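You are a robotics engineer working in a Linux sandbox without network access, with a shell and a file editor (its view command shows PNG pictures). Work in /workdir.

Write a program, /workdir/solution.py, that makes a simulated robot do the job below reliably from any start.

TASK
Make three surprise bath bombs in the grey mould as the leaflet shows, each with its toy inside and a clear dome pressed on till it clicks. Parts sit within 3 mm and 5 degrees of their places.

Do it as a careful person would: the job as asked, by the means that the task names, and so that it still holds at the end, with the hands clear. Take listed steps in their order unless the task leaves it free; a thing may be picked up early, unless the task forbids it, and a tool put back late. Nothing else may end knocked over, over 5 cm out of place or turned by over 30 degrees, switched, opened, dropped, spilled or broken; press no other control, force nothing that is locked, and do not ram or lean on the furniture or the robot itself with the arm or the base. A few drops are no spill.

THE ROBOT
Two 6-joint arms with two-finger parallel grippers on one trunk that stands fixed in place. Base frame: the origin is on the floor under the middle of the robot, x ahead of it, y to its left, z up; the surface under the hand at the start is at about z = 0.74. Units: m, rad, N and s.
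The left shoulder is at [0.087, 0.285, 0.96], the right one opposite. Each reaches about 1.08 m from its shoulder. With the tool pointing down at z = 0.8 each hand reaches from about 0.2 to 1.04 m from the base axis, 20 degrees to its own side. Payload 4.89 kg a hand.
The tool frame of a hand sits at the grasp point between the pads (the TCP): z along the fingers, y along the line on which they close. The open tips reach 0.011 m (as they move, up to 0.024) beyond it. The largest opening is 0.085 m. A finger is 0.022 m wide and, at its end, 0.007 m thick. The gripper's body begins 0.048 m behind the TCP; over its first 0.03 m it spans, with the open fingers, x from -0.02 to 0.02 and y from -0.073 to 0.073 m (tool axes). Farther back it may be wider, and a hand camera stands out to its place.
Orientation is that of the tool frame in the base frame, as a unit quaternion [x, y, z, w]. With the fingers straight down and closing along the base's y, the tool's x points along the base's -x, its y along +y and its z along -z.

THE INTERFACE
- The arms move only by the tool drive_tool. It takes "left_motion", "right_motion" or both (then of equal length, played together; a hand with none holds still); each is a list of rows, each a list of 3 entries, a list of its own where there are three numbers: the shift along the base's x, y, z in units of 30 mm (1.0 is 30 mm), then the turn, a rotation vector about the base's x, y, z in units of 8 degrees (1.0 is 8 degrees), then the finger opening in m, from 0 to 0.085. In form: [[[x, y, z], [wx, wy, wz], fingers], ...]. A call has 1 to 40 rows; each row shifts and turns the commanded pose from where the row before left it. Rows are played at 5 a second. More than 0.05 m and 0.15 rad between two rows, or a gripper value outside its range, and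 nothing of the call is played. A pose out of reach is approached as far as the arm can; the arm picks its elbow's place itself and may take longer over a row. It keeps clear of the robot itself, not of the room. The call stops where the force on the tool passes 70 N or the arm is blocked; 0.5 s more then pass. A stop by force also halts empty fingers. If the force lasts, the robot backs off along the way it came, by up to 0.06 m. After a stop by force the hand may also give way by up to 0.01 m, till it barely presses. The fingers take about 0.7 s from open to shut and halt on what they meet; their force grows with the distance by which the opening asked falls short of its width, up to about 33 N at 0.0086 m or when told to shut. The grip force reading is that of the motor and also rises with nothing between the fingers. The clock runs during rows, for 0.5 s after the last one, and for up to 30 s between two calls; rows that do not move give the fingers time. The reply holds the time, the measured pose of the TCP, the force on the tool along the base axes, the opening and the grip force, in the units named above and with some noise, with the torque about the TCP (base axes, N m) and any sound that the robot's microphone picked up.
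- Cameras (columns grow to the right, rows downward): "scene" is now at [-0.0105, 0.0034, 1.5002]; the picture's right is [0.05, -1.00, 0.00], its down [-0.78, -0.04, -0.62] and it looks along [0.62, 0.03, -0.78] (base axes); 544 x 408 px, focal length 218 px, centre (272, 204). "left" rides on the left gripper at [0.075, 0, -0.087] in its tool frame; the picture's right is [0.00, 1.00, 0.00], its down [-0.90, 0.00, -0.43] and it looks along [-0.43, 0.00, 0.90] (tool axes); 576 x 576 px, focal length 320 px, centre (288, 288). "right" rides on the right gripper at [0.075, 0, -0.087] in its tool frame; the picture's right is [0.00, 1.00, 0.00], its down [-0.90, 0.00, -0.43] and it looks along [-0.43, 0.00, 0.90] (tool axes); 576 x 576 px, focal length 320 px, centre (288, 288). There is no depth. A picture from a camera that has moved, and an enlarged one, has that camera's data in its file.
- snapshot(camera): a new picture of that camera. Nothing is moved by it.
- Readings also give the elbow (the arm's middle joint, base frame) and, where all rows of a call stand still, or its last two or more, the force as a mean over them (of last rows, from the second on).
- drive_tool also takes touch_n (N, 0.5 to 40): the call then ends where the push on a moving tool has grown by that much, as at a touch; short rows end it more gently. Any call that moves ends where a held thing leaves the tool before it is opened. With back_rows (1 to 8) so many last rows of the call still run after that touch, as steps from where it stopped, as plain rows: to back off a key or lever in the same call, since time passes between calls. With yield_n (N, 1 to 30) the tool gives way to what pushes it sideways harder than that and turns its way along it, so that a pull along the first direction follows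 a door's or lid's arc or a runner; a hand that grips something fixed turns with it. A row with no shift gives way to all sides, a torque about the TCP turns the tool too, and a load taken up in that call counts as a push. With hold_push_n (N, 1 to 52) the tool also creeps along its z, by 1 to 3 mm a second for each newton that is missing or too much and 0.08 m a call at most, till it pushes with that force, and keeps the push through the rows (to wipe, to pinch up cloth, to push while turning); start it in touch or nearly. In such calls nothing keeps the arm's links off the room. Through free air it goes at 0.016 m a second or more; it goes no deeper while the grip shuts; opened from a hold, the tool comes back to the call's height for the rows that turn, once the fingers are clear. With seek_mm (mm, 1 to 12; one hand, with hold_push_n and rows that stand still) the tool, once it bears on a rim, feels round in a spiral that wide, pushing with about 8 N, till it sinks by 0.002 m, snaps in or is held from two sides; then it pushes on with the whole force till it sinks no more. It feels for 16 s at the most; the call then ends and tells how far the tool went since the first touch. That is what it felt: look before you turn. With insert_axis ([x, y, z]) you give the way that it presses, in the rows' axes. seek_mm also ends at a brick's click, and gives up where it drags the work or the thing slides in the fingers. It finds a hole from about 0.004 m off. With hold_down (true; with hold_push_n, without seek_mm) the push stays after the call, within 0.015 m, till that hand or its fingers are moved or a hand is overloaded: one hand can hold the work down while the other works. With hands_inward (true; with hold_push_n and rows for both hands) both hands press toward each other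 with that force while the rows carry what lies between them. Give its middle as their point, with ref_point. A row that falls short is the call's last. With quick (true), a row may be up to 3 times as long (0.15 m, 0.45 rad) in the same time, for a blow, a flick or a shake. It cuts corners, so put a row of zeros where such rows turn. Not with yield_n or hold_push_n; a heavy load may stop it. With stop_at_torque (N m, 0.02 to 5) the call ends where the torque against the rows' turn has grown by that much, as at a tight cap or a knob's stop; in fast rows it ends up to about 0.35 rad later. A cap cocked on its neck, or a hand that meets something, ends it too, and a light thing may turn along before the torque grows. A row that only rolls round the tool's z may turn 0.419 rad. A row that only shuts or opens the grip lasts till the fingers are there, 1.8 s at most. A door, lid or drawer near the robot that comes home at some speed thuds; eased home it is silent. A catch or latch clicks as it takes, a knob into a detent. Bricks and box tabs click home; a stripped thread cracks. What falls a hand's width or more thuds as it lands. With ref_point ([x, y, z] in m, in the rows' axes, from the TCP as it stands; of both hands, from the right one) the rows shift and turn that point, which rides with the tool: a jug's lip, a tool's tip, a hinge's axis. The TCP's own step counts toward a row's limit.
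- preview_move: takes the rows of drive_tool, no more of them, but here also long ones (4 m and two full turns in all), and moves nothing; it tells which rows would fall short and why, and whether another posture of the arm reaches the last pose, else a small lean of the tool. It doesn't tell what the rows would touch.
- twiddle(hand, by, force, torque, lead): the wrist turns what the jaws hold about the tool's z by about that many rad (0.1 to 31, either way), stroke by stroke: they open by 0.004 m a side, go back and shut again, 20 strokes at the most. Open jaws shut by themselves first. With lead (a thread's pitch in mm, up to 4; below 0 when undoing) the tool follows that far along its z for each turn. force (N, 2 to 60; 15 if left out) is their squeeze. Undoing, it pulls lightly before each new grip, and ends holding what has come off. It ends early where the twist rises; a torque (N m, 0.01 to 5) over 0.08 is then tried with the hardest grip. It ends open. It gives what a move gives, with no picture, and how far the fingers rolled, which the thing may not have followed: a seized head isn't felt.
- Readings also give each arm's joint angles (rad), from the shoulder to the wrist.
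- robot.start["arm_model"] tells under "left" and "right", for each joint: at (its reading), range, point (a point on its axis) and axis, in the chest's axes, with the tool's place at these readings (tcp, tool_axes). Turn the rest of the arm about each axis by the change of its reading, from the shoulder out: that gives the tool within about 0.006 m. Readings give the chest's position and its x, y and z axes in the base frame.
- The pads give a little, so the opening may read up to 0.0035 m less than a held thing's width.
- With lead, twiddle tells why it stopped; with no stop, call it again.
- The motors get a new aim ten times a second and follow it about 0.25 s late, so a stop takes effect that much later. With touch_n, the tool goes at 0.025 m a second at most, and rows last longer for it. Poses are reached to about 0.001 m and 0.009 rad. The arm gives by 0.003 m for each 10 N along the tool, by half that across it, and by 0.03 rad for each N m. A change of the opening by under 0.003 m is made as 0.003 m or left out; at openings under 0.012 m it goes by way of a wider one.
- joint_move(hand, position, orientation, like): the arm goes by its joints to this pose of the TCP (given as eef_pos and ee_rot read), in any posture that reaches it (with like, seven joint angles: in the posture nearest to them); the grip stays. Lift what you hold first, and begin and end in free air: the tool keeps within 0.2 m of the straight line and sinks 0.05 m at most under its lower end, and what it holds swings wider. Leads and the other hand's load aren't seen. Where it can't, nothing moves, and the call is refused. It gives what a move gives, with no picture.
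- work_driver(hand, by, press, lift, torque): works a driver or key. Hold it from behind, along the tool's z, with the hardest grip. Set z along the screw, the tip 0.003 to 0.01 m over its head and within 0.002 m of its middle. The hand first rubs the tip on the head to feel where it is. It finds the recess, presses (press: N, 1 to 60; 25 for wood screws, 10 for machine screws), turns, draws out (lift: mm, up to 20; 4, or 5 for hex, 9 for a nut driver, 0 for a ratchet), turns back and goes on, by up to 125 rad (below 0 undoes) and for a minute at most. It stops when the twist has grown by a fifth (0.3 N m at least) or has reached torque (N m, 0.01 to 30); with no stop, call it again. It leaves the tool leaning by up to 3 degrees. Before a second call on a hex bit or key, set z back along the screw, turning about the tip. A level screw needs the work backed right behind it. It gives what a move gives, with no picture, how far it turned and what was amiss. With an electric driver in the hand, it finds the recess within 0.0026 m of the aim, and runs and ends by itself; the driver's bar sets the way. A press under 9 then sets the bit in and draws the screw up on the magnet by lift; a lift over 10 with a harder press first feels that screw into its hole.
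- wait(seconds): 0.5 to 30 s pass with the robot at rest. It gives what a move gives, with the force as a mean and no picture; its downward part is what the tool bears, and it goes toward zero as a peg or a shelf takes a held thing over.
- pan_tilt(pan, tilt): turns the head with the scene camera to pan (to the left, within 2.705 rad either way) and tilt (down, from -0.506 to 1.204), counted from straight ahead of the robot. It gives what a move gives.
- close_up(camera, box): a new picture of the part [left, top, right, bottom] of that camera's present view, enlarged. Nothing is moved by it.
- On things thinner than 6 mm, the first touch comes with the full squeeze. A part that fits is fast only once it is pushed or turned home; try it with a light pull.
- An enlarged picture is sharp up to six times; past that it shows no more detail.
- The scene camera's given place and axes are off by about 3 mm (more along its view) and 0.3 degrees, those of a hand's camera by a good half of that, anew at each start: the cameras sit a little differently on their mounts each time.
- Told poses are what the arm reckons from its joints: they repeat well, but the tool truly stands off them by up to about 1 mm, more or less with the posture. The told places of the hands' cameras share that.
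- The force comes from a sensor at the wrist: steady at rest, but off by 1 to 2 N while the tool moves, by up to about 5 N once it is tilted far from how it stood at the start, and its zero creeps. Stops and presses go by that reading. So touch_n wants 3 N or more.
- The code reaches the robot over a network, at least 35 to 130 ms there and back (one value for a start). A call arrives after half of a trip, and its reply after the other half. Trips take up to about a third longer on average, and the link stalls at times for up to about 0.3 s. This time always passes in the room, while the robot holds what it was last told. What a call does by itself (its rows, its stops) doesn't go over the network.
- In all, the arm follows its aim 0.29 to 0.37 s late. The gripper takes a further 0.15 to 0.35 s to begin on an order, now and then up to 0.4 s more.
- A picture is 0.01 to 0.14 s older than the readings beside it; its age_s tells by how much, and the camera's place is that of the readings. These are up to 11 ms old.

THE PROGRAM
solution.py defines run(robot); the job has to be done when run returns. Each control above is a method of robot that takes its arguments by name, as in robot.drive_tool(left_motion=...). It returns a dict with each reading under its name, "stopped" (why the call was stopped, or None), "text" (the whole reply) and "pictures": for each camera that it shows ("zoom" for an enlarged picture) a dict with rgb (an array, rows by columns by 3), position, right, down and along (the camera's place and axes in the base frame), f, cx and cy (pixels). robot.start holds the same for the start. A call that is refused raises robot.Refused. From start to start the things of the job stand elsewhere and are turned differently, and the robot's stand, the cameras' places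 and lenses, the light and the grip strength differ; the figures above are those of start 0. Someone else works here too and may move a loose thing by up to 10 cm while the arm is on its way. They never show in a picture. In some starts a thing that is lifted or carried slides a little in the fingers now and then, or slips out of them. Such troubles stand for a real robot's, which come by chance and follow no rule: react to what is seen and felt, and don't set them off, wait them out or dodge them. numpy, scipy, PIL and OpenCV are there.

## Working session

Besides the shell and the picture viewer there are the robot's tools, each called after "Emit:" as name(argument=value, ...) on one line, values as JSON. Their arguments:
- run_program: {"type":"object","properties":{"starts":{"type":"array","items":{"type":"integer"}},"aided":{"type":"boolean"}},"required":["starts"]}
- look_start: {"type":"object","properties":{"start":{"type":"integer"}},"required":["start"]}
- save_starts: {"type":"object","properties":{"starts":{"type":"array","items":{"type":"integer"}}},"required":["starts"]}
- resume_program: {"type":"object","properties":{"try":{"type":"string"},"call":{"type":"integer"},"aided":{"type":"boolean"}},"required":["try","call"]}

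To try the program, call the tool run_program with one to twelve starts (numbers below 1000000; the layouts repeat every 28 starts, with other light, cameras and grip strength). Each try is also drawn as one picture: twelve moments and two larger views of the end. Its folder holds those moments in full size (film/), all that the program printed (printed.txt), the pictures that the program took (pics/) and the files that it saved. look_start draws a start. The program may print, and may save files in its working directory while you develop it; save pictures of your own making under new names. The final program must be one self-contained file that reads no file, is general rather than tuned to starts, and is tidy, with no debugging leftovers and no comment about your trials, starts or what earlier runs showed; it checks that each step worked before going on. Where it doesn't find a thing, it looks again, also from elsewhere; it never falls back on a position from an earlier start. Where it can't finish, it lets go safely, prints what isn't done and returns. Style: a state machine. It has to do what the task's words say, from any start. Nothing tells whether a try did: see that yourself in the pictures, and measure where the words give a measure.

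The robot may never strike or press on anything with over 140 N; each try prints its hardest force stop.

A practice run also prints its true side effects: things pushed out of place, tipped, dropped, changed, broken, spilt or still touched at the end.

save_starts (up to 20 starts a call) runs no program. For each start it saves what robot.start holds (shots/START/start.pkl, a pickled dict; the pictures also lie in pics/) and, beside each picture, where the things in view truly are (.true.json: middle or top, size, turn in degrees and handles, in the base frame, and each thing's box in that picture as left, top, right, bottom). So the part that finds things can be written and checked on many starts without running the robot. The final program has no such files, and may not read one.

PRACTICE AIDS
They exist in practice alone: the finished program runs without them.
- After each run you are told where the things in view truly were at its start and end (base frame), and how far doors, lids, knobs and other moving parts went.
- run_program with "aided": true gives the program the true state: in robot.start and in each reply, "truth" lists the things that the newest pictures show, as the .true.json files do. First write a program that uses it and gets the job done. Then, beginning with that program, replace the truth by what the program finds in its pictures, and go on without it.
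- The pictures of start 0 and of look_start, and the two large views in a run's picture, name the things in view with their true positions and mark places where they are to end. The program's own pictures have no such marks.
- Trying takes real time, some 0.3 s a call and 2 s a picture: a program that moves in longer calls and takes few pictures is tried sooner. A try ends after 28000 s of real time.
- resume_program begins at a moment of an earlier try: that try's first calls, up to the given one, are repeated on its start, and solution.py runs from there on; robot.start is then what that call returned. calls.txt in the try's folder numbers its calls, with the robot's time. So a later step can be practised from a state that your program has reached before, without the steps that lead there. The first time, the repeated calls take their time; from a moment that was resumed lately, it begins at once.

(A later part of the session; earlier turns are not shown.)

Emit:
run_program(starts=[168,169,170,171,172,173,174,175,176,177,178,179], aided=true)

```text
start 168: the program ran to its end; ended at 838 s after 413 calls; force stops 0; side effects: none; picture: runs/056_start168/film.png
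truly, at the start (base frame, m): three cup mould middle [0.651, -0.006, 0.749], turned -86.0 degrees; lower shell middle [0.542, 0.122, 0.754], turned -133.0 degrees; tiny toy duck middle [0.626, -0.146, 0.752], turned -80.0 degrees; upper shell middle [0.681, 0.301, 0.759], turned -163.0 degrees; lower shell middle [0.564, 0.36, 0.761], turned -87.0 degrees; tiny toy fish middle [0.717, -0.272, 0.758], turned -16.0 degrees; upper shell middle [0.645, 0.227, 0.759], turned 24.0 degrees; lower shell middle [0.567, 0.2, 0.761], turned 35.0 degrees; tiny toy frog middle [0.647, -0.382, 0.758], turned -95.0 degrees; upper shell middle [0.689, 0.373, 0.759], turned 169.0 degrees; mould dome middle [0.539, -0.143, 0.769], turned -153.0 degrees; mould dome middle [0.551, -0.294, 0.773], turned -121.0 degrees; mould dome middle [0.701, -0.407, 0.773], turned -7.0 degrees; toy and dome board middle [0.62, -0.305, 0.744], turned -90.0 degrees; shell board middle [0.613, 0.277, 0.744], turned -87.0 degrees; measuring jug middle [0.815, -0.425, 0.812], turned -90.0 degrees
truly, at the end (base frame, m): three cup mould middle [0.651, -0.006, 0.749], turned -86.0 degrees; lower shell middle [0.652, 0.073, 0.761], turned -114.0 degrees; upper shell middle [0.652, 0.074, 0.783], turned 137.0 degrees; lower shell middle [0.657, -0.006, 0.761], turned -129.0 degrees; upper shell middle [0.657, -0.005, 0.783], turned -1.0 degrees; lower shell middle [0.662, -0.085, 0.761], turned 21.0 degrees; upper shell middle [0.662, -0.085, 0.783], turned 129.0 degrees; mould dome middle [0.662, -0.085, 0.777], turned -136.0 degrees; mould dome middle [0.657, -0.006, 0.777], turned -91.0 degrees; mould dome middle [0.652, 0.074, 0.777], turned 39.0 degrees; toy and dome board middle [0.62, -0.305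, 0.744], turned -90.0 degrees; shell board middle [0.613, 0.277, 0.744], turned -87.0 degrees
truly, parts that move: kitchen scale tare button slides from 0 (shut) to 2 (open) mm: -0 at the start, -0 to -0 on the way, -0 at the end
838 All three bath bombs are made.
838 VERDICT duck 0.6mm +0-2 | fish 0.4mm -1+0 | frog 0.7mm +0+0

start 169: the program ran to its end; ended at 768 s after 385 calls; force stops 0; side effects: none; picture: runs/056_start169/film.png
truly, at the start (base frame, m): three cup mould middle [0.62, 0.031, 0.749], turned -89.0 degrees; lower shell middle [0.615, 0.338, 0.761], turned 45.0 degrees; tiny toy duck middle [0.472, -0.181, 0.758], turned -75.0 degrees; upper shell middle [0.498, 0.17, 0.752], turned -124.0 degrees; lower shell middle [0.483, 0.428, 0.761], turned -14.0 degrees; tiny toy fish middle [0.635, -0.13, 0.758], turned 127.0 degrees; upper shell middle [0.599, 0.226, 0.759], turned -75.0 degrees; lower shell middle [0.486, 0.306, 0.761], turned 150.0 degrees; tiny toy frog middle [0.475, -0.314, 0.758], turned 104.0 degrees; upper shell middle [0.636, 0.424, 0.759], turned -114.0 degrees; mould dome middle [0.46, -0.117, 0.769], turned 102.0 degrees; mould dome middle [0.635, -0.239, 0.773], turned 163.0 degrees; mould dome middle [0.61, -0.343, 0.773], turned -90.0 degrees; leaflet middle [0.782, 0.04, 0.873], turned -90.0 degrees; toy and dome board middle [0.57, -0.255, 0.744], turned -90.0 degrees; shell board middle [0.565, 0.338, 0.744], turned -90.0 degrees
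truly, at the end (base frame, m): three cup mould middle [0.62, 0.031, 0.749], turned -89.0 degrees; lower shell middle [0.625, 0.112, 0.761], turned 30.0 degrees; upper shell middle [0.625, 0.112, 0.783], turned -78.0 degrees; lower shell middle [0.626, 0.031, 0.761], turned -60.0 degrees; upper shell middle [0.626, 0.031, 0.783], turned -105.0 degrees; lower shell middle [0.626, -0.049, 0.761], turned 116.0 degrees; upper shell middle [0.627, -0.049, 0.783], turned -164.0 degrees; mould dome middle [0.626, -0.049, 0.777], turned 118.0 degrees; mould dome middle [0.626, 0.031, 0.777], turned 178.0 degrees; shell board middle [0.565, 0.338, 0.744], turned -90.0 degrees; toy and dome board middle [0.57, -0.255, 0.744], turned -90.0 degrees; measuring jug middle [0.765, -0.375, 0.812], turned -90.0 degrees
truly, parts that move: kitchen scale tare button slides from 0 (shut) to 2 (open) mm: -0 at the start, -0 to -0 on the way, -0 at the end
604 dome for the blue cup: the grip missed
768 All three bath bombs are made.
768 VERDICT duck 0.4mm -1+0 | fish 1.9mm +0-1 | frog 1.7mm +0+0

start 170: the program ran to its end; ended at 840 s after 422 calls; force stops 0; side effects: none; picture: runs/056_start170/film.png
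truly, at the start (base frame, m): three cup mould middle [0.543, -0.018, 0.749], turned -84.0 degrees; lower shell middle [0.476, 0.187, 0.761], turned -90.0 degrees; tiny toy duck middle [0.625, -0.321, 0.752], turned 3.0 degrees; upper shell middle [0.578, 0.29, 0.759], turned 122.0 degrees; lower shell middle [0.534, 0.373, 0.761], turned 38.0 degrees; upper shell middle [0.561, 0.184, 0.759], turned -172.0 degrees; lower shell middle [0.495, 0.294, 0.761], turned -76.0 degrees; tiny toy frog middle [0.464, -0.208, 0.758], turned -81.0 degrees; upper shell middle [0.426, 0.128, 0.752], turned -42.0 degrees; mould dome middle [0.526, -0.207, 0.773], turned 95.0 degrees; mould dome middle [0.466, -0.305, 0.773], turned 165.0 degrees; mould dome middle [0.554, -0.406, 0.773], turned -86.0 degrees; measuring jug middle [0.715, -0.425, 0.812], turned -90.0 degrees; leaflet middle [0.732, -0.01, 0.873], turned -90.0 degrees; toy and dome board middle [0.508, -0.321, 0.744], turned -86.0 degrees; shell board middle [0.498, 0.286, 0.744], turned -90.0 degrees
truly, at the end (base frame, m): three cup mould middle [0.543, -0.018, 0.749], turned -84.0 degrees; lower shell middle [0.541, 0.062, 0.761], turned -100.0 degrees; upper shell middle [0.541, 0.062, 0.783], turned 99.0 degrees; lower shell middle [0.548, -0.018, 0.761], turned 1.0 degrees; upper shell middle [0.548, -0.017, 0.783], turned 179.0 degrees; lower shell middle [0.557, -0.096, 0.761], turned -115.0 degrees; upper shell middle [0.557, -0.097, 0.783], turned -4.0 degrees; mould dome middle [0.557, -0.097, 0.777], turned 126.0 degrees; mould dome middle [0.541, 0.062, 0.777], turned -148.0 degrees; mould dome middle [0.549, -0.017, 0.777], turned -26.0 degrees; toy and dome board middle [0.508, -0.321, 0.744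], turned -86.0 degrees; shell board middle [0.498, 0.286, 0.744], turned -90.0 degrees; measuring jug middle [0.715, -0.425, 0.812], turned -90.0 degrees
truly, parts that move: kitchen scale tare button slides from 0 (shut) to 2 (open) mm: -0 at the start, -0 to -0 on the way, -0 at the end
840 All three bath bombs are made.
840 VERDICT duck 0.9mm -1+0 | fish 0.4mm +0+0 | frog 1.0mm +0+0

start 171: the program ran to its end; ended at 886 s after 441 calls; force stops 0; side effects: none; picture: runs/056_start171/film.png
truly, at the start (base frame, m): three cup mould middle [0.629, -0.038, 0.749], turned -90.0 degrees; lower shell middle [0.567, 0.164, 0.761], turned -92.0 degrees; tiny toy duck middle [0.561, -0.415, 0.758], turned 27.0 degrees; upper shell middle [0.707, 0.25, 0.759], turned -126.0 degrees; lower shell middle [0.557, 0.317, 0.761], turned -101.0 degrees; upper shell middle [0.665, 0.154, 0.759], turned 75.0 degrees; lower shell middle [0.57, 0.249, 0.761], turned -92.0 degrees; tiny toy frog middle [0.711, -0.441, 0.758], turned 113.0 degrees; upper shell middle [0.663, 0.331, 0.759], turned -92.0 degrees; mould dome middle [0.537, -0.29, 0.773], turned -41.0 degrees; mould dome middle [0.677, -0.36, 0.773], turned 58.0 degrees; mould dome middle [0.669, -0.245, 0.773], turned 172.0 degrees; shell board middle [0.615, 0.247, 0.744], turned -92.0 degrees; kitchen scale tare button middle [0.767, 0.34, 0.759], slid to -0.0 (shut 0.0, open 0.002); toy and dome board middle [0.616, -0.364, 0.744], turned -89.0 degrees; leaflet middle [0.832, -0.06, 0.873], turned -90.0 degrees
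truly, at the end (base frame, m): three cup mould middle [0.629, -0.038, 0.749], turned -91.0 degrees; lower shell middle [0.636, 0.042, 0.761], turned -93.0 degrees; upper shell middle [0.636, 0.042, 0.783], turned -140.0 degrees; lower shell middle [0.636, -0.038, 0.761], turned -101.0 degrees; upper shell middle [0.636, -0.038, 0.783], turned 58.0 degrees; lower shell middle [0.635, -0.117, 0.761], turned -121.0 degrees; upper shell middle [0.635, -0.117, 0.783], turned -126.0 degrees; mould dome middle [0.634, -0.118, 0.777], turned 2.0 degrees; mould dome middle [0.635, -0.038, 0.777], turned 115.0 degrees; mould dome middle [0.636, 0.042, 0.777], turned -160.0 degrees; toy and dome board middle [0.617, -0.363, 0.744], turned -89.0 degrees; shell board middle [0.615, 0.247, 0.744], turned -92.0 degrees
truly, parts that move: kitchen scale tare button slides from 0 (shut) to 2 (open) mm: -0 at the start, -0 to -0 on the way, -0 at the end
76 pink lower shell: it slipped out
341 fish: the grip missed
886 All three bath bombs are made.
886 VERDICT duck 0.0mm +0+0 | fish 1.4mm -1+0 | frog 1.0mm +0+1

start 172: the program ran to its end; ended at 730 s after 373 calls; force stops 0; side effects: none; picture: runs/056_start172/film.png
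truly, at the start (base frame, m): three cup mould middle [0.657, -0.004, 0.749], turned 119.0 degrees; lower shell middle [0.625, 0.2, 0.761], turned -90.0 degrees; tiny toy duck middle [0.731, -0.186, 0.758], turned -117.0 degrees; upper shell middle [0.763, 0.271, 0.759], turned 35.0 degrees; lower shell middle [0.59, 0.382, 0.761], turned 62.0 degrees; tiny toy fish middle [0.645, -0.253, 0.758], turned -2.0 degrees; upper shell middle [0.715, 0.2, 0.759], turned -90.0 degrees; lower shell middle [0.674, 0.293, 0.761], turned 67.0 degrees; tiny toy frog middle [0.566, -0.217, 0.758], turned 116.0 degrees; upper shell middle [0.703, 0.378, 0.759], turned 148.0 degrees; mould dome middle [0.539, -0.286, 0.768], turned -105.0 degrees; mould dome middle [0.751, -0.316, 0.773], turned -91.0 degrees; mould dome middle [0.702, -0.391, 0.773], turned -91.0 degrees; shell board middle [0.67, 0.285, 0.744], turned -90.0 degrees; kitchen scale tare button middle [0.817, 0.39, 0.759], slid to -0.0 (shut 0.0, open 0.002); toy and dome board middle [0.664, -0.303, 0.744], turned -91.0 degrees
truly, at the end (base frame, m): three cup mould middle [0.657, -0.005, 0.749], turned 119.0 degrees; lower shell middle [0.69, -0.077, 0.761], turned -120.0 degrees; upper shell middle [0.691, -0.077, 0.783], turned 4.0 degrees; lower shell middle [0.652, -0.007, 0.761], turned 16.0 degrees; upper shell middle [0.653, -0.007, 0.783], turned -110.0 degrees; lower shell middle [0.613, 0.063, 0.761], turned 52.0 degrees; upper shell middle [0.614, 0.063, 0.783], turned 117.0 degrees; mould dome middle [0.691, -0.078, 0.777], turned -103.0 degrees; mould dome middle [0.613, 0.062, 0.777], turned -30.0 degrees; toy and dome board middle [0.664, -0.303, 0.744], turned -91.0 degrees; shell board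 middle [0.67, 0.285, 0.744], turned -90.0 degrees
truly, parts that move: kitchen scale tare button slides from 0 (shut) to 2 (open) mm: -0 at the start, -0 to -0 on the way, -0 at the end
730 All three bath bombs are made.
730 VERDICT duck 0.5mm -1+0 | fish 0.3mm +0+0 | frog 1.0mm -1+0

start 173: the program ran to its end; ended at 806 s after 411 calls; force stops 0; side effects: none; picture: runs/056_start173/film.png
truly, at the start (base frame, m): three cup mould middle [0.664, 0.051, 0.749], turned -123.0 degrees; lower shell middle [0.584, 0.248, 0.761], turned -96.0 degrees; tiny toy duck middle [0.557, -0.192, 0.758], turned 164.0 degrees; upper shell middle [0.732, 0.35, 0.759], turned 61.0 degrees; lower shell middle [0.603, 0.417, 0.761], turned -88.0 degrees; tiny toy fish middle [0.619, -0.264, 0.758], turned 4.0 degrees; upper shell middle [0.699, 0.25, 0.759], turned -88.0 degrees; lower shell middle [0.587, 0.346, 0.761], turned -146.0 degrees; tiny toy frog middle [0.65, -0.356, 0.758], turned -75.0 degrees; upper shell middle [0.693, 0.42, 0.759], turned -88.0 degrees; mould dome middle [0.638, -0.17, 0.773], turned -45.0 degrees; mould dome middle [0.694, -0.263, 0.773], turned -87.0 degrees; mould dome middle [0.735, -0.342, 0.773], turned 62.0 degrees; shell board middle [0.651, 0.334, 0.744], turned -88.0 degrees; kitchen scale tare button middle [0.817, 0.44, 0.759], slid to -0.0 (shut 0.0, open 0.002); toy and dome board middle [0.654, -0.265, 0.744], turned -87.0 degrees
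truly, at the end (base frame, m): three cup mould middle [0.663, 0.051, 0.749], turned -123.0 degrees; lower shell middle [0.712, 0.115, 0.761], turned -116.0 degrees; upper shell middle [0.712, 0.115, 0.783], turned 44.0 degrees; lower shell middle [0.669, 0.048, 0.761], turned -136.0 degrees; upper shell middle [0.669, 0.049, 0.783], turned -105.0 degrees; lower shell middle [0.624, -0.018, 0.761], turned 169.0 degrees; upper shell middle [0.624, -0.018, 0.783], turned -136.0 degrees; mould dome middle [0.668, 0.048, 0.777], turned -36.0 degrees; mould dome middle [0.624, -0.019, 0.777], turned -70.0 degrees; mould dome middle [0.712, 0.115, 0.777], turned 87.0 degrees; shell board middle [0.651, 0.334, 0.744], turned -88.0 degrees; toy and dome board middle [0.654, -0.265, 0.744], turned -87.0 degrees
truly, parts that move: kitchen scale tare button slides from 0 (shut) to 2 (open) mm: -0 at the start, -0 to -0 on the way, -0 at the end
352 frog: it slipped out
806 All three bath bombs are made.
806 VERDICT duck 0.6mm +0-1 | fish 0.3mm +0+0 | frog 0.6mm -1+0

start 174: the program ran to its end; ended at 954 s after 472 calls; force stops 0; side effects: none; picture: runs/056_start174/film.png
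truly, at the start (base frame, m): three cup mould middle [0.64, 0.09, 0.749], turned -90.0 degrees; lower shell middle [0.531, 0.304, 0.761], turned 117.0 degrees; tiny toy duck middle [0.645, -0.055, 0.752], turned 90.0 degrees; upper shell middle [0.665, 0.385, 0.759], turned -90.0 degrees; lower shell middle [0.511, 0.486, 0.758], turned 70.0 degrees; tiny toy fish middle [0.561, -0.097, 0.758], turned 4.0 degrees; upper shell middle [0.676, 0.256, 0.759], turned -173.0 degrees; lower shell middle [0.525, 0.217, 0.754], turned 143.0 degrees; tiny toy frog middle [0.738, -0.28, 0.749], turned 102.0 degrees; upper shell middle [0.612, 0.451, 0.759], turned -106.0 degrees; mould dome middle [0.67, -0.152, 0.773], turned 55.0 degrees; mould dome middle [0.542, -0.157, 0.773], turned 179.0 degrees; mould dome middle [0.65, -0.299, 0.773], turned -89.0 degrees; toy and dome board middle [0.609, -0.212, 0.744], turned -89.0 degrees; shell board middle [0.62, 0.385, 0.744], turned -90.0 degrees; leaflet middle [0.832, 0.09, 0.873], turned -90.0 degrees
truly, at the end (base frame, m): three cup mould middle [0.639, 0.09, 0.749], turned -90.0 degrees; lower shell middle [0.646, 0.169, 0.761], turned 103.0 degrees; upper shell middle [0.646, 0.17, 0.783], turned -118.0 degrees; lower shell middle [0.646, 0.09, 0.761], turned 51.0 degrees; upper shell middle [0.646, 0.09, 0.783], turned 170.0 degrees; lower shell middle [0.646, 0.01, 0.761], turned 131.0 degrees; upper shell middle [0.645, 0.01, 0.783], turned -150.0 degrees; mould dome middle [0.645, 0.01, 0.777], turned 67.0 degrees; mould dome middle [0.645, 0.17, 0.777], turned -162.0 degrees; mould dome middle [0.645, 0.09, 0.777], turned -60.0 degrees; shell board middle [0.62, 0.385, 0.744], turned -90.0 degrees; toy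 and dome board middle [0.609, -0.212, 0.744], turned -89.0 degrees
truly, parts that move: kitchen scale tare button slides from 0 (shut) to 2 (open) mm: -0 at the start, -0 to -0 on the way, -0 at the end
397 frog: the grip missed
428 frog: the grip missed
458 frog: the grip missed
621 white upper shell: it has been moved
954 All three bath bombs are made.
954 VERDICT duck 1.4mm +0+0 | fish 1.0mm +0+0 | frog 0.0mm +0+0

start 175: the program ran to its end; ended at 752 s after 384 calls; force stops 0; side effects: none; picture: runs/056_start175/film.png
truly, at the start (base frame, m): three cup mould middle [0.673, -0.053, 0.749], turned 82.0 degrees; lower shell middle [0.576, 0.15, 0.761], turned -103.0 degrees; tiny toy duck middle [0.587, -0.361, 0.758], turned 134.0 degrees; upper shell middle [0.683, 0.22, 0.759], turned -19.0 degrees; lower shell middle [0.625, 0.32, 0.761], turned -90.0 degrees; tiny toy fish middle [0.603, -0.308, 0.758], turned 10.0 degrees; upper shell middle [0.715, 0.15, 0.759], turned -90.0 degrees; lower shell middle [0.592, 0.232, 0.761], turned 167.0 degrees; tiny toy frog middle [0.561, -0.284, 0.758], turned 114.0 degrees; upper shell middle [0.727, 0.306, 0.759], turned -144.0 degrees; mould dome middle [0.676, -0.243, 0.773], turned -39.0 degrees; mould dome middle [0.672, -0.341, 0.773], turned -51.0 degrees; mould dome middle [0.707, -0.444, 0.773], turned -171.0 degrees; shell board middle [0.67, 0.235, 0.744], turned -90.0 degrees; kitchen scale tare button middle [0.817, 0.34, 0.759], slid to -0.0 (shut 0.0, open 0.002); toy and dome board middle [0.656, -0.354, 0.744], turned -92.0 degrees
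truly, at the end (base frame, m): three cup mould middle [0.673, -0.052, 0.749], turned 82.0 degrees; lower shell middle [0.655, -0.131, 0.761], turned -127.0 degrees; upper shell middle [0.655, -0.131, 0.783], turned -40.0 degrees; lower shell middle [0.667, -0.051, 0.761], turned -113.0 degrees; upper shell middle [0.667, -0.051, 0.783], turned -100.0 degrees; lower shell middle [0.679, 0.028, 0.761], turned 143.0 degrees; upper shell middle [0.679, 0.028, 0.783], turned -166.0 degrees; mould dome middle [0.667, -0.052, 0.777], turned -19.0 degrees; mould dome middle [0.678, 0.028, 0.777], turned -8.0 degrees; mould dome middle [0.655, -0.131, 0.777], turned -140.0 degrees; toy and dome board middle [0.656, -0.354, 0.744], turned -92.0 degrees
truly, parts that move: kitchen scale tare button slides from 0 (shut) to 2 (open) mm: -0 at the start, -0 to -0 on the way, -0 at the end
211 duck: it has been moved
752 All three bath bombs are made.
752 VERDICT duck 1.0mm -1+0 | fish 1.2mm +0+0 | frog 0.8mm +0+0

start 176: the program ran to its end; ended at 763 s after 379 calls; force stops 0; side effects: none; picture: runs/056_start176/film.png
truly, at the start (base frame, m): three cup mould middle [0.527, 0.053, 0.749], turned -98.0 degrees; lower shell middle [0.51, 0.266, 0.761], turned -94.0 degrees; tiny toy duck middle [0.457, -0.343, 0.75], turned 69.0 degrees; upper shell middle [0.585, 0.349, 0.759], turned -30.0 degrees; lower shell middle [0.503, 0.433, 0.761], turned -180.0 degrees; tiny toy fish middle [0.479, -0.234, 0.758], turned 138.0 degrees; upper shell middle [0.6, 0.259, 0.759], turned -94.0 degrees; lower shell middle [0.516, 0.351, 0.761], turned -94.0 degrees; tiny toy frog middle [0.455, -0.121, 0.75], turned -99.0 degrees; upper shell middle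 [0.583, 0.431, 0.759], turned 111.0 degrees; mould dome middle [0.525, -0.142, 0.773], turned -11.0 degrees; mould dome middle [0.61, -0.255, 0.773], turned -90.0 degrees; mould dome middle [0.594, -0.337, 0.773], turned -177.0 degrees; leaflet middle [0.782, 0.04, 0.873], turned -90.0 degrees; kitchen scale tare button middle [0.717, 0.44, 0.759], slid to -0.0 (shut 0.0, open 0.002); toy and dome board middle [0.57, -0.255, 0.744], turned -90.0 degrees
truly, at the end (base frame, m): three cup mould middle [0.527, 0.053, 0.749], turned -98.0 degrees; lower shell middle [0.545, 0.131, 0.761], turned -118.0 degrees; upper shell middle [0.545, 0.132, 0.783], turned -53.0 degrees; lower shell middle [0.533, 0.052, 0.761], turned 129.0 degrees; upper shell middle [0.533, 0.052, 0.783], turned -119.0 degrees; lower shell middle [0.521, -0.027, 0.761], turned -163.0 degrees; upper shell middle [0.522, -0.027, 0.783], turned 59.0 degrees; mould dome middle [0.544, 0.131, 0.777], turned 14.0 degrees; mould dome middle [0.521, -0.027, 0.777], turned -75.0 degrees; mould dome middle [0.533, 0.052, 0.777], turned -157.0 degrees; shell board middle [0.561, 0.347, 0.744], turned -94.0 degrees; toy and dome board middle [0.57, -0.255, 0.744], turned -90.0 degrees; measuring jug middle [0.765, -0.375, 0.812], turned -90.0 degrees
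truly, parts that move: kitchen scale tare button slides from 0 (shut) to 2 (open) mm: -0 at the start, -0 to -0 on the way, -0 at the end
172 green lower shell: the grip missed
763 All three bath bombs are made.
763 VERDICT duck 0.4mm +0+0 | fish 0.2mm +1+1 | frog 0.8mm +0+0

start 177: the program ran to its end; ended at 741 s after 376 calls; force stops 0; side effects: none; picture: runs/056_start177/film.png
truly, at the start (base frame, m): three cup mould middle [0.566, -0.113, 0.749], turned 105.0 degrees; lower shell middle [0.54, 0.079, 0.761], turned 5.0 degrees; tiny toy duck middle [0.507, -0.273, 0.75], turned -2.0 degrees; upper shell middle [0.648, 0.177, 0.759], turned -90.0 degrees; lower shell middle [0.598, 0.259, 0.761], turned 11.0 degrees; tiny toy fish middle [0.539, -0.504, 0.758], turned 130.0 degrees; upper shell middle [0.724, 0.191, 0.759], turned 1.0 degrees; lower shell middle [0.571, 0.166, 0.761], turned 138.0 degrees; tiny toy frog middle [0.69, -0.251, 0.75], turned -44.0 degrees; upper shell middle [0.689, 0.057, 0.759], turned 90.0 degrees; mould dome middle [0.66, -0.317, 0.773], turned -90.0 degrees; mould dome middle [0.66, -0.405, 0.773], turned -90.0 degrees; mould dome middle [0.547, -0.377, 0.773], turned 133.0 degrees; shell board middle [0.62, 0.185, 0.744], turned -90.0 degrees; toy and dome board middle [0.62, -0.405, 0.744], turned -90.0 degrees; kitchen scale tare button middle [0.767, 0.29, 0.759], slid to -0.0 (shut 0.0, open 0.002)
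truly, at the end (base frame, m): three cup mould middle [0.566, -0.113, 0.749], turned 105.0 degrees; lower shell middle [0.58, -0.192, 0.761], turned -24.0 degrees; upper shell middle [0.579, -0.191, 0.783], turned -119.0 degrees; lower shell middle [0.56, -0.114, 0.761], turned -19.0 degrees; upper shell middle [0.56, -0.113, 0.783], turned -43.0 degrees; lower shell middle [0.539, -0.037, 0.761], turned 123.0 degrees; upper shell middle [0.539, -0.037, 0.783], turned 75.0 degrees; mould dome middle [0.539, -0.037, 0.777], turned -45.0 degrees; mould dome middle [0.56, -0.114, 0.777], turned -31.0 degrees; mould dome middle [0.58, -0.191, 0.777], turned 166.0 degrees; toy and dome board middle [0.62, -0.405, 0.744], turned -90.0 degrees
truly, parts that move: kitchen scale tare button slides from 0 (shut) to 2 (open) mm: -0 at the start, -0 to -0 on the way, -0 at the end
741 All three bath bombs are made.
741 VERDICT duck 0.8mm +0+0 | fish 1.6mm -1+0 | frog 0.6mm +0+0

start 178: the program ran to its end; ended at 1269 s after 584 calls; force stops 0; side effects: none; picture: runs/056_start178/film.png
truly, at the start (base frame, m): three cup mould middle [0.625, -0.081, 0.749], turned 90.0 degrees; lower shell middle [0.575, 0.15, 0.761], turned -90.0 degrees; tiny toy duck middle [0.599, -0.377, 0.758], turned 139.0 degrees; upper shell middle [0.663, 0.172, 0.759], turned 176.0 degrees; lower shell middle [0.521, 0.334, 0.761], turned -48.0 degrees; tiny toy fish middle [0.562, -0.334, 0.758], turned 73.0 degrees; upper shell middle [0.664, 0.091, 0.757], turned -126.0 degrees; lower shell middle [0.563, 0.219, 0.761], turned 163.0 degrees; tiny toy frog middle [0.552, -0.398, 0.758], turned -166.0 degrees; upper shell middle [0.665, 0.32, 0.759], turned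 -90.0 degrees; mould dome middle [0.66, -0.267, 0.773], turned -90.0 degrees; mould dome middle [0.66, -0.355, 0.773], turned -90.0 degrees; mould dome middle [0.668, -0.456, 0.773], turned -58.0 degrees; shell board middle [0.62, 0.235, 0.744], turned -90.0 degrees; kitchen scale tare button middle [0.767, 0.34, 0.759], slid to -0.0 (shut 0.0, open 0.002); kitchen scale middle [0.853, 0.395, 0.749], turned -90.0 degrees
truly, at the end (base frame, m): three cup mould middle [0.625, -0.081, 0.749], turned 90.0 degrees; lower shell middle [0.619, -0.161, 0.761], turned -75.0 degrees; upper shell middle [0.618, -0.161, 0.783], turned 159.0 degrees; lower shell middle [0.619, -0.081, 0.761], turned -78.0 degrees; tiny toy fish middle [0.619, -0.08, 0.77], turned 60.0 degrees; upper shell middle [0.688, 0.228, 0.759], turned 150.0 degrees; lower shell middle [0.619, -0.001, 0.761], turned 148.0 degrees; upper shell middle [0.619, -0.002, 0.783], turned -104.0 degrees; mould dome middle [0.66, -0.267, 0.773], turned -90.0 degrees; mould dome middle [0.619, -0.001, 0.777], turned -54.0 degrees; mould dome middle [0.618, -0.161, 0.777], turned -3.0 degrees; toy and dome board middle [0.62, -0.355, 0.744], turned -90.0 degrees; shell board middle [0.62, 0.235, 0.744], turned -90.0 degrees
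truly, parts that move: kitchen scale tare button slides from 0 (shut) to 2 (open) mm: -0 at the start, -0 to -0 on the way, -0 at the end
424 yellow upper shell: it slipped out
556 yellow upper shell: it slipped out
825 yellow upper shell: it slipped out
1048 yellow upper shell: the grip missed
1077 purple upper shell: it slipped out
1269 Not done: yellow upper shell, dome for the blue cup
1269 VERDICT duck 1.0mm +0+0 | fish 1.0mm +0+0 | BAD [('U', None), ('D', None)] | frog 1.0mm -1+0

start 179: the program ran to its end; ended at 737 s after 359 calls; force stops 0; side effects: none; picture: runs/056_start179/film.png
truly, at the start (base frame, m): three cup mould middle [0.714, -0.009, 0.749], turned -91.0 degrees; lower shell middle [0.593, 0.196, 0.761], turned 79.0 degrees; tiny toy duck middle [0.589, -0.405, 0.758], turned -57.0 degrees; upper shell middle [0.741, 0.276, 0.759], turned -30.0 degrees; lower shell middle [0.625, 0.37, 0.761], turned -90.0 degrees; tiny toy fish middle [0.781, -0.262, 0.75], turned -69.0 degrees; upper shell middle [0.694, 0.182, 0.759], turned 8.0 degrees; lower shell middle [0.574, 0.278, 0.761], turned -69.0 degrees; tiny toy frog middle [0.586, -0.14, 0.75], turned -175.0 degrees; upper shell middle [0.715, 0.37, 0.759], turned -90.0 degrees; mould dome middle [0.656, -0.187, 0.773], turned -6.0 degrees; mould dome middle [0.71, -0.305, 0.773], turned -90.0 degrees; mould dome middle [0.606, -0.328, 0.773], turned -177.0 degrees; shell board middle [0.67, 0.285, 0.744], turned -90.0 degrees; toy and dome board middle [0.67, -0.305, 0.744], turned -90.0 degrees; kitchen scale tare button middle [0.817, 0.39, 0.759], slid to -0.0 (shut 0.0, open 0.002)
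truly, at the end (base frame, m): three cup mould middle [0.714, -0.009, 0.749], turned -91.0 degrees; lower shell middle [0.721, 0.071, 0.761], turned 79.0 degrees; upper shell middle [0.721, 0.071, 0.783], turned -48.0 degrees; lower shell middle [0.719, -0.009, 0.761], turned -120.0 degrees; upper shell middle [0.72, -0.009, 0.783], turned 6.0 degrees; lower shell middle [0.719, -0.088, 0.761], turned -100.0 degrees; upper shell middle [0.719, -0.089, 0.783], turned -136.0 degrees; mould dome middle [0.72, -0.009, 0.777], turned 9.0 degrees; mould dome middle [0.718, -0.089, 0.777], turned -60.0 degrees; mould dome middle [0.722, 0.071, 0.777], turned -168.0 degrees; toy and dome board middle [0.67, -0.305, 0.744], turned -90.0 degrees; shell board middle [0.67, 0.285, 0.744], turned -90.0 degrees
truly, parts that move: kitchen scale tare button slides from 0 (shut) to 2 (open) mm: -0 at the start, -0 to -0 on the way, -0 at the end
737 All three bath bombs are made.
737 VERDICT duck 0.6mm +1+0 | fish 0.1mm +0+0 | frog 0.6mm +0+0
```

```bash
cd /workdir; awk '$1>=385 && $1<=1090' runs/056_start178/log.txt | grep -v "APPROACH\|Mould\|Toy\|off \|LOCATE duck\|LOCATE f" | cut -c1-135 | head -130
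```

```text
 385 #193    drive [ 618.7 -161.4  801.3] F [-0.1, 0.1, -0.4] w 47.1  
 389 #194    drive [ 618.7 -161.5  794.9] F [0.2, 0.0, 2.1] w 47.1  
 392 #196 CHECK white upper shell w 60.5
 396 #200    fit f074 Round [ 618.4 -161.5  771.5] t0.9 y60.7 s0.99 err [-0.7  0.7  0.5] true t0 y160.0
 396 #200 LOCATE yellow upper shell w 85.1
 404 #204    fit f075 Round [663.9  93.8 745.3] t12.1 y-0.6 s1.00 err [-0.2  0.3  0. ] true t13 y-126.0
 410 #208    fit f076 Round [663.5  93.9 745.3] t12.1 y-0.6 s1.00 err [-0.6  0.4  0. ] true t13 y-126.0
 410 #208 GRASP yellow upper shell w 85.1
 410 #208    tool [663.3  89.  768.5] lean 12 roll -39 open 62 width 48 room 0.0 
 422 #213 AIM yellow upper shell w 47.6
 424 #214    drive [660.3  59.8 840.9] F [0.2, 0.1, -1.1] w 43.9 stopped in row 6 (left hand): the held thing left the tool; the comman
 424 #214 PRINT yellow upper shell: it slipped out
 424 #214 RECOVER yellow upper shell w 43.9
 424 #214 LOCATE yellow upper shell w 43.9
 424 #214 SEARCH yellow upper shell w 43.9
 438 #221    fit f077 Round [709.9  49.4 764.1] t179.8 y57.0 s0.82 err [-1.   0.3  0.1] true t180 y-8.0
 438 #221 REVIEW yellow upper shell w 84.9
 454 #226 ADJUST fish w 85.1
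 463 #230    drive [617.8 -82.3 800.5] F [-0.5, 0.2, 0.5] w 31.5  
 469 #234    drive [616.8 -82.2 801.4] F [-0.1, 0.2, -0.4] w 14.0  
 473 #236 CHECK fish w 26.0
 477 #240 ADJUST fish w 85.1
 486 #244    drive [616.4 -81.9 799.7] F [-0.1, -0.1, -0.2] w 32.0  
 493 #248    drive [618.4 -81.2 800.2] F [-0.3, -0.1, -0.1] w 14.0  
 497 #250 CHECK fish w 26.0
 516 #259 LOCATE white upper shell w 84.9
 527 #263    fit f086 Round [ 618.6 -161.4  771.3] t0.6 y0.7 s0.98 err [-0.5  0.7  0.3] true t0 y160.0
 527 #263 LOCATE yellow upper shell w 84.9
 535 #267    fit f087 Round [710.   49.4 764.1] t179.8 y53.0 s0.81 err [-1.   0.3  0.1] true t180 y-8.0
 542 #271    fit f088 Round [709.8  49.2 764.1] t179.8 y57.0 s0.89 err [-1.1  0.2  0.1] true t180 y-8.0
 542 #271 GRASP yellow upper shell w 84.9
 542 #271    tool [709.8  49.3 774.8] lean 0 roll 5 open 60 width 48 room 0.0 turning
 554 #276 PUT_DOWN yellow upper shell w 47.6
 556 #278    drive [707.1  57.2 848.9] F [0.1, -0.3, -0.3] w 43.2 stopped in row 5 (left hand): the held thing left the tool; the comma
 556 #278 PRINT yellow upper shell: it slipped out
 556 #278 RECOVER yellow upper shell w 43.2
 556 #278 LOCATE yellow upper shell w 43.2
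 556 #278 SEARCH yellow upper shell w 43.2
 570 #285    fit f089 Round [698.   59.9 764.1] t179.7 y56.7 s0.83 err [-1.  -0.2  0.1] true t180 y-27.0
 570 #285 REVIEW yellow upper shell w 85.1
 603 #295 LOCATE white upper shell w 85.1
 614 #299    fit f092 Round [ 618.7 -161.6  771.2] t0.6 y0.4 s0.97 err [-0.4  0.5  0.2] true t0 y160.0
 614 #299 LOCATE yellow upper shell w 85.1
 622 #303    fit f093 Round [698.   60.  764.1] t179.7 y105.3 s0.82 err [-0.9 -0.1  0.1] true t180 y-27.0
 630 #307    fit f094 Round [697.6  60.1 764. ] t179.7 y104.8 s0.87 err [-1.3  0.   0. ] true t180 y-27.0
 630 #307 GRASP yellow upper shell w 85.1
 630 #307    tool [697.6  60.1 774.8] lean 0 roll 3 open 60 width 48 room 0.0 turning
 642 #312 PUT_DOWN yellow upper shell w 47.1
 649 #315    drive [617.6 240.1 787.6] F [0.2, 0.4, -0.6] w 47.1  
 652 #316    drive [617.6 240.2 782.8] F [0.6, 0.3, 0.2] w 47.1 stopped in row 11 (left hand): the force on the tool changed by as much
 656 #318 LOCATE yellow upper shell w 60.5
 665 #323    fit f095 Round [618.5 239.8 771.5] t179.6 y86.4 s0.83 err [-0.4 -0.2  0.5] true t180 y-12.0
 674 #327    fit f096 Round [619.3 240.4 771.5] t179.6 y84.5 s0.83 err [0.4 0.3 0.5] true t180 y-12.0
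 674 #327 GRASP yellow upper shell w 85.1
 674 #327    tool [628.5 245.7 773.1] lean 60 roll 13 open 60 width 48 room 0.0 turning
 686 #332 PUT_DOWN yellow upper shell w 46.7
 695 #335    drive [604.1 201.2 807.2] F [0.1, 3.0, -3.4] w 46.7  
 698 #336    drive [602.7 201.6 800.6] F [0.0, 3.2, -3.4] w 46.7  
 702 #338 LOCATE yellow upper shell w 60.0
 712 #343    fit f097 Round [617.3 210.1 787.2] t0.0 y0.0 s0.00 err [-38.7 -36.9  40.2] true t180 y101.0
 712 #343 LOCATE yellow upper shell w 84.9
 712 #343 SEARCH yellow upper shell w 84.9
 731 #349    fit f098 Round [655.2 246.9 771.4] t179.7 y57.8 s0.83 err [-0.8 -0.2  0.4] true t180 y101.0
 742 #353    fit f099 Round [654.9 246.7 771.4] t179.7 y56.3 s0.83 err [-1.1 -0.4  0.4] true t180 y101.0
 742 #353 GRASP yellow upper shell w 84.9
 742 #353    tool [657.8 236.5 773.1] lean 60 roll -35 open 60 width 48 room 0.0 turning
 754 #358 PUT_DOWN yellow upper shell w 47.6
 764 #361    drive [620.8 206.1 807.6] F [-0.1, 2.6, -3.2] w 47.6  
 767 #362    drive [621.  204.9 800.4] F [0.1, 2.7, -2.8] w 47.6  
 771 #364 LOCATE yellow upper shell w 60.0
 782 #369    fit f100 Round [691.9 219.1 756.2] t11.0 y0.7 s0.61 err [2.  0.9 9. ] true t180 y145.0
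 782 #369 LOCATE yellow upper shell w 84.9
 782 #369 SEARCH yellow upper shell w 84.9
 800 #375    fit f101 Round [689.7 216.5 771.5] t179.5 y124.3 s0.81 err [-0.3  0.4  0.5] true t180 y145.0
 808 #379    fit f102 Round [690.3 217.1 771.5] t179.5 y121.3 s0.83 err [0.4 1.  0.5] true t180 y145.0
 808 #379 GRASP yellow upper shell w 84.9
 808 #379    tool [692.9 227.3 773.1] lean 60 roll 45 open 60 width 48 room 0.2 turning
 820 #384 PUT_DOWN yellow upper shell w 47.1
 825 #386    drive [652.7 216.2 849.3] F [0.3, 0.8, -0.4] w 42.8 stopped in row 17 (left hand): the held thing left the tool; the comma
 825 #386 PRINT yellow upper shell: it slipped out
 825 #386 RECOVER yellow upper shell w 42.8
 825 #386 LOCATE yellow upper shell w 42.8
 825 #386 SEARCH yellow upper shell w 42.8
 840 #393    fit f103 Round [664.  220.5 771.5] t179.6 y74.6 s0.82 err [ 0.1 -0.5  0.5] true t180 y139.0
 851 #397    fit f104 Round [663.7 220.3 771.5] t179.6 y73.0 s0.85 err [-0.3 -0.7  0.5] true t180 y139.0
 851 #397 GRASP yellow upper shell w 84.9
 851 #397    tool [666.5 210.2 773.2] lean 60 roll -33 open 60 width 48 room 0.0 turning
 863 #402 PUT_DOWN yellow upper shell w 47.6
 874 #405    drive [606.2 228.5 807. ] F [-0.4, 2.6, -3.9] w 47.6  
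 876 #406    drive [605.9 228.7 800.6] F [-0.1, 2.9, -3.9] w 47.6  
 880 #408 LOCATE yellow upper shell w 60.0
 890 #413    fit f105 Round [620.5 268.3 786.8] t32.3 y-1.5 s0.50 err [-16.4  -9.8  38. ] true t180 y-58.0
 890 #413 LOCATE yellow upper shell w 84.9
 890 #413 SEARCH yellow upper shell w 84.9
 908 #419    fit f106 Round [642.1 276.5 771.4] t179.5 y122.8 s0.83 err [-0.8  0.5  0.4] true t180 y-58.0
 919 #423    fit f107 Round [641.5 276.8 771.3] t179.5 y120.2 s0.81 err [-1.4  0.7  0.3] true t180 y-58.0
 919 #423 GRASP yellow upper shell w 84.9
 919 #423    tool [641.6 266.2 773. ] lean 60 roll -52 open 60 width 48 room 0.0 turning
 931 #428 PUT_DOWN yellow upper shell w 48.1
 941 #431    drive [602.8 231.  807.6] F [-0.3, 2.7, -3.3] w 47.6  
 944 #432    drive [603.3 230.5 799.8] F [-0.2, 2.8, -3.3] w 47.6  
 948 #434 LOCATE yellow upper shell w 60.0
 958 #439    fit f108 Round [668.2 262.3 773.7] t83.1 y-0.8 s0.39 err [-23.    3.1  16.1] true t180 y87.0
 958 #439 LOCATE yellow upper shell w 84.9
 958 #439 SEARCH yellow upper shell w 84.9
 976 #445    fit f109 Round [680.6 253.  771.3] t179.5 y109.5 s0.82 err [-0.4 -0.1  0.3] true t180 y87.0
 986 #449    fit f110 Round [680.4 252.9 771.3] t179.5 y108.7 s0.83 err [-0.5 -0.2  0.3] true t180 y87.0
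 986 #449 GRASP yellow upper shell w 84.9
 986 #449    tool [683.2 242.7 773. ] lean 60 roll -36 open 60 width 48 room 0.0 turning
 999 #454 PUT_DOWN yellow upper shell w 46.7
1009 #457    drive [622.1 205.1 808.3] F [0.1, 2.7, -2.6] w 46.7  
1012 #458    drive [621.2 206.2 800.4] F [0.3, 2.6, -2.7] w 46.7  
1016 #460 LOCATE yellow upper shell w 60.0
1027 #465    fit f111 Round [688.7 227.3 763.4] t26.6 y-7.9 s0.74 err [-1.9 -3.4 15.1] true t180 y149.0
1038 #469    fit f112 Round [688.2 227.  763.4] t26.6 y-7.9 s0.67 err [-2.4 -3.7 15.1] true t180 y149.0
1038 #469 GRASP yellow upper shell w 85.1
1038 #469    tool [683.1 217.7 784.6] lean 27 roll 6 open 62 width 48 room 0.0 
1048 #473 PRINT yellow upper shell: the grip missed
1048 #473 RECOVER yellow upper shell w 43.9
1050 #474 LOCATE purple upper shell w 43.9
1060 #479    fit f113 Round [668.8 325.2 747.4] t0.4 y0.0 s1.00 err [-0.3  0.3  0.4] true t0 y-89.0
1063 #483    fit f114 Round [668.8 325.1 747.5] t0.0 y0.0 s1.00 err [-0.2  0.1  0.5] true t0 y-89.0
1063 #483 GRASP purple upper shell w 85.1
1063 #483    tool [668.8 325.1 771.2] lean 0 roll -4 open 62 width 48 room 0.0 
1075 #488 AIM purple upper shell w 48.1
1077 #489    drive [667.  300.5 836.2] F [0.3, 0.4, -0.2] w 44.4 stopped in row 6 (left hand): the held thing left the tool; the comman
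1077 #489 PRINT purple upper shell: it slipped out
1077 #489 RECOVER purple upper shell w 44.4
1077 #489 LOCATE purple upper shell w 44.4
1077 #489 SEARCH purple upper shell w 44.4
```

```bash
cd /workdir; awk '$1>=365 && $1<=520' runs/056_start174/log.txt | grep -v "APPROACH\|Mould" | cut -c1-135 | head -40
```

```text
 367 #179 CHECK fish w 34.9
 371 #183    fit f058 Toy [646.6  89.7 759.5] t0.4 y-119.8 s0.94 err [-0.4 -0.2 -0. ] true t0 y-120.0
 371 #183    off [ 0.4  0.2 -0. ] 0.2 0.4 cam [ 1.7  0.4 -0.2] [('lower', 761, 0), ('tiny ', 770, 0)]
 371 #183 LOCATE frog w 85.3
 379 #187    fit f059 Toy [ 728.6 -281.6  750.4] t91.9 y65.7 s0.96 err [0.9 0.3 1.1] true t92 y102.0
 386 #191    fit f060 Toy [ 728.3 -281.6  750.2] t91.9 y65.7 s0.93 err [0.6 0.3 0.8] true t92 y102.0
 386 #191 GRASP frog w 85.3
 386 #191    tool [ 726.3 -278.   769.4] lean 30 roll -17 open 36 width 27 room 1.3 turning
 397 #195 PRINT frog: the grip missed
 397 #195 RECOVER frog w 22.8
 401 #197 LOCATE frog w 35.6
 410 #202    fit f061 Toy [ 728.7 -282.2  750.4] t92.0 y65.5 s0.97 err [ 1.  -0.3  1. ] true t92 y102.0
 417 #206    fit f062 Toy [ 727.8 -282.   750.2] t92.0 y65.5 s0.94 err [ 0.1 -0.1  0.8] true t92 y102.0
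 417 #206 GRASP frog w 85.3
 417 #206    tool [ 725.9 -278.4  769.4] lean 30 roll -17 open 36 width 27 room 1.2 turning
 428 #210 PRINT frog: the grip missed
 428 #210 RECOVER frog w 22.8
 432 #212 LOCATE frog w 35.1
 441 #217    fit f063 Toy [ 728.7 -282.5  750.2] t92.0 y64.6 s0.97 err [1.  0.2 0.9] true t92 y101.0
 447 #221    fit f064 Toy [ 728.5 -282.3  750.2] t92.0 y64.6 s0.93 err [0.8 0.4 0.8] true t92 y101.0
 447 #221 GRASP frog w 85.3
 447 #221    tool [ 726.7 -283.5  769.5] lean 30 roll 16 open 33 width 24 room 9.8 turning
 458 #225 PRINT frog: the grip missed
 458 #225 RECOVER frog w 20.9
 462 #227 LOCATE frog w 32.8
 472 #232    fit f065 Toy [ 730.1 -287.4  749.4] t92.1 y105.6 s0.98 err [0.2 0.4 1. ] true t92 y106.0
 477 #236    fit f066 Toy [ 729.6 -287.4  749. ] t92.1 y105.6 s0.99 err [-0.3  0.4  0.6] true t92 y106.0
 477 #236 GRASP frog w 85.3
 477 #236    tool [ 727.3 -283.1  768.1] lean 30 roll -16 open 36 width 27 room 2.9 turning
 490 #241 PUT_DOWN frog w 24.8
 501 #244    drive [ 585.4 -248.   781.2] F [-0.5, -0.5, 0.8] w 24.8  
 504 #245    drive [ 585.9 -247.   775.6] F [-0.6, -0.6, 2.5] w 24.8  
 507 #247 LOCATE frog w 38.8
 519 #252    fit f067 Toy [ 587.9 -242.1  756.2] t92.3 y-103.3 s0.95 err [ 0.7  0.4 -0.2] true t92 y-104.0
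```

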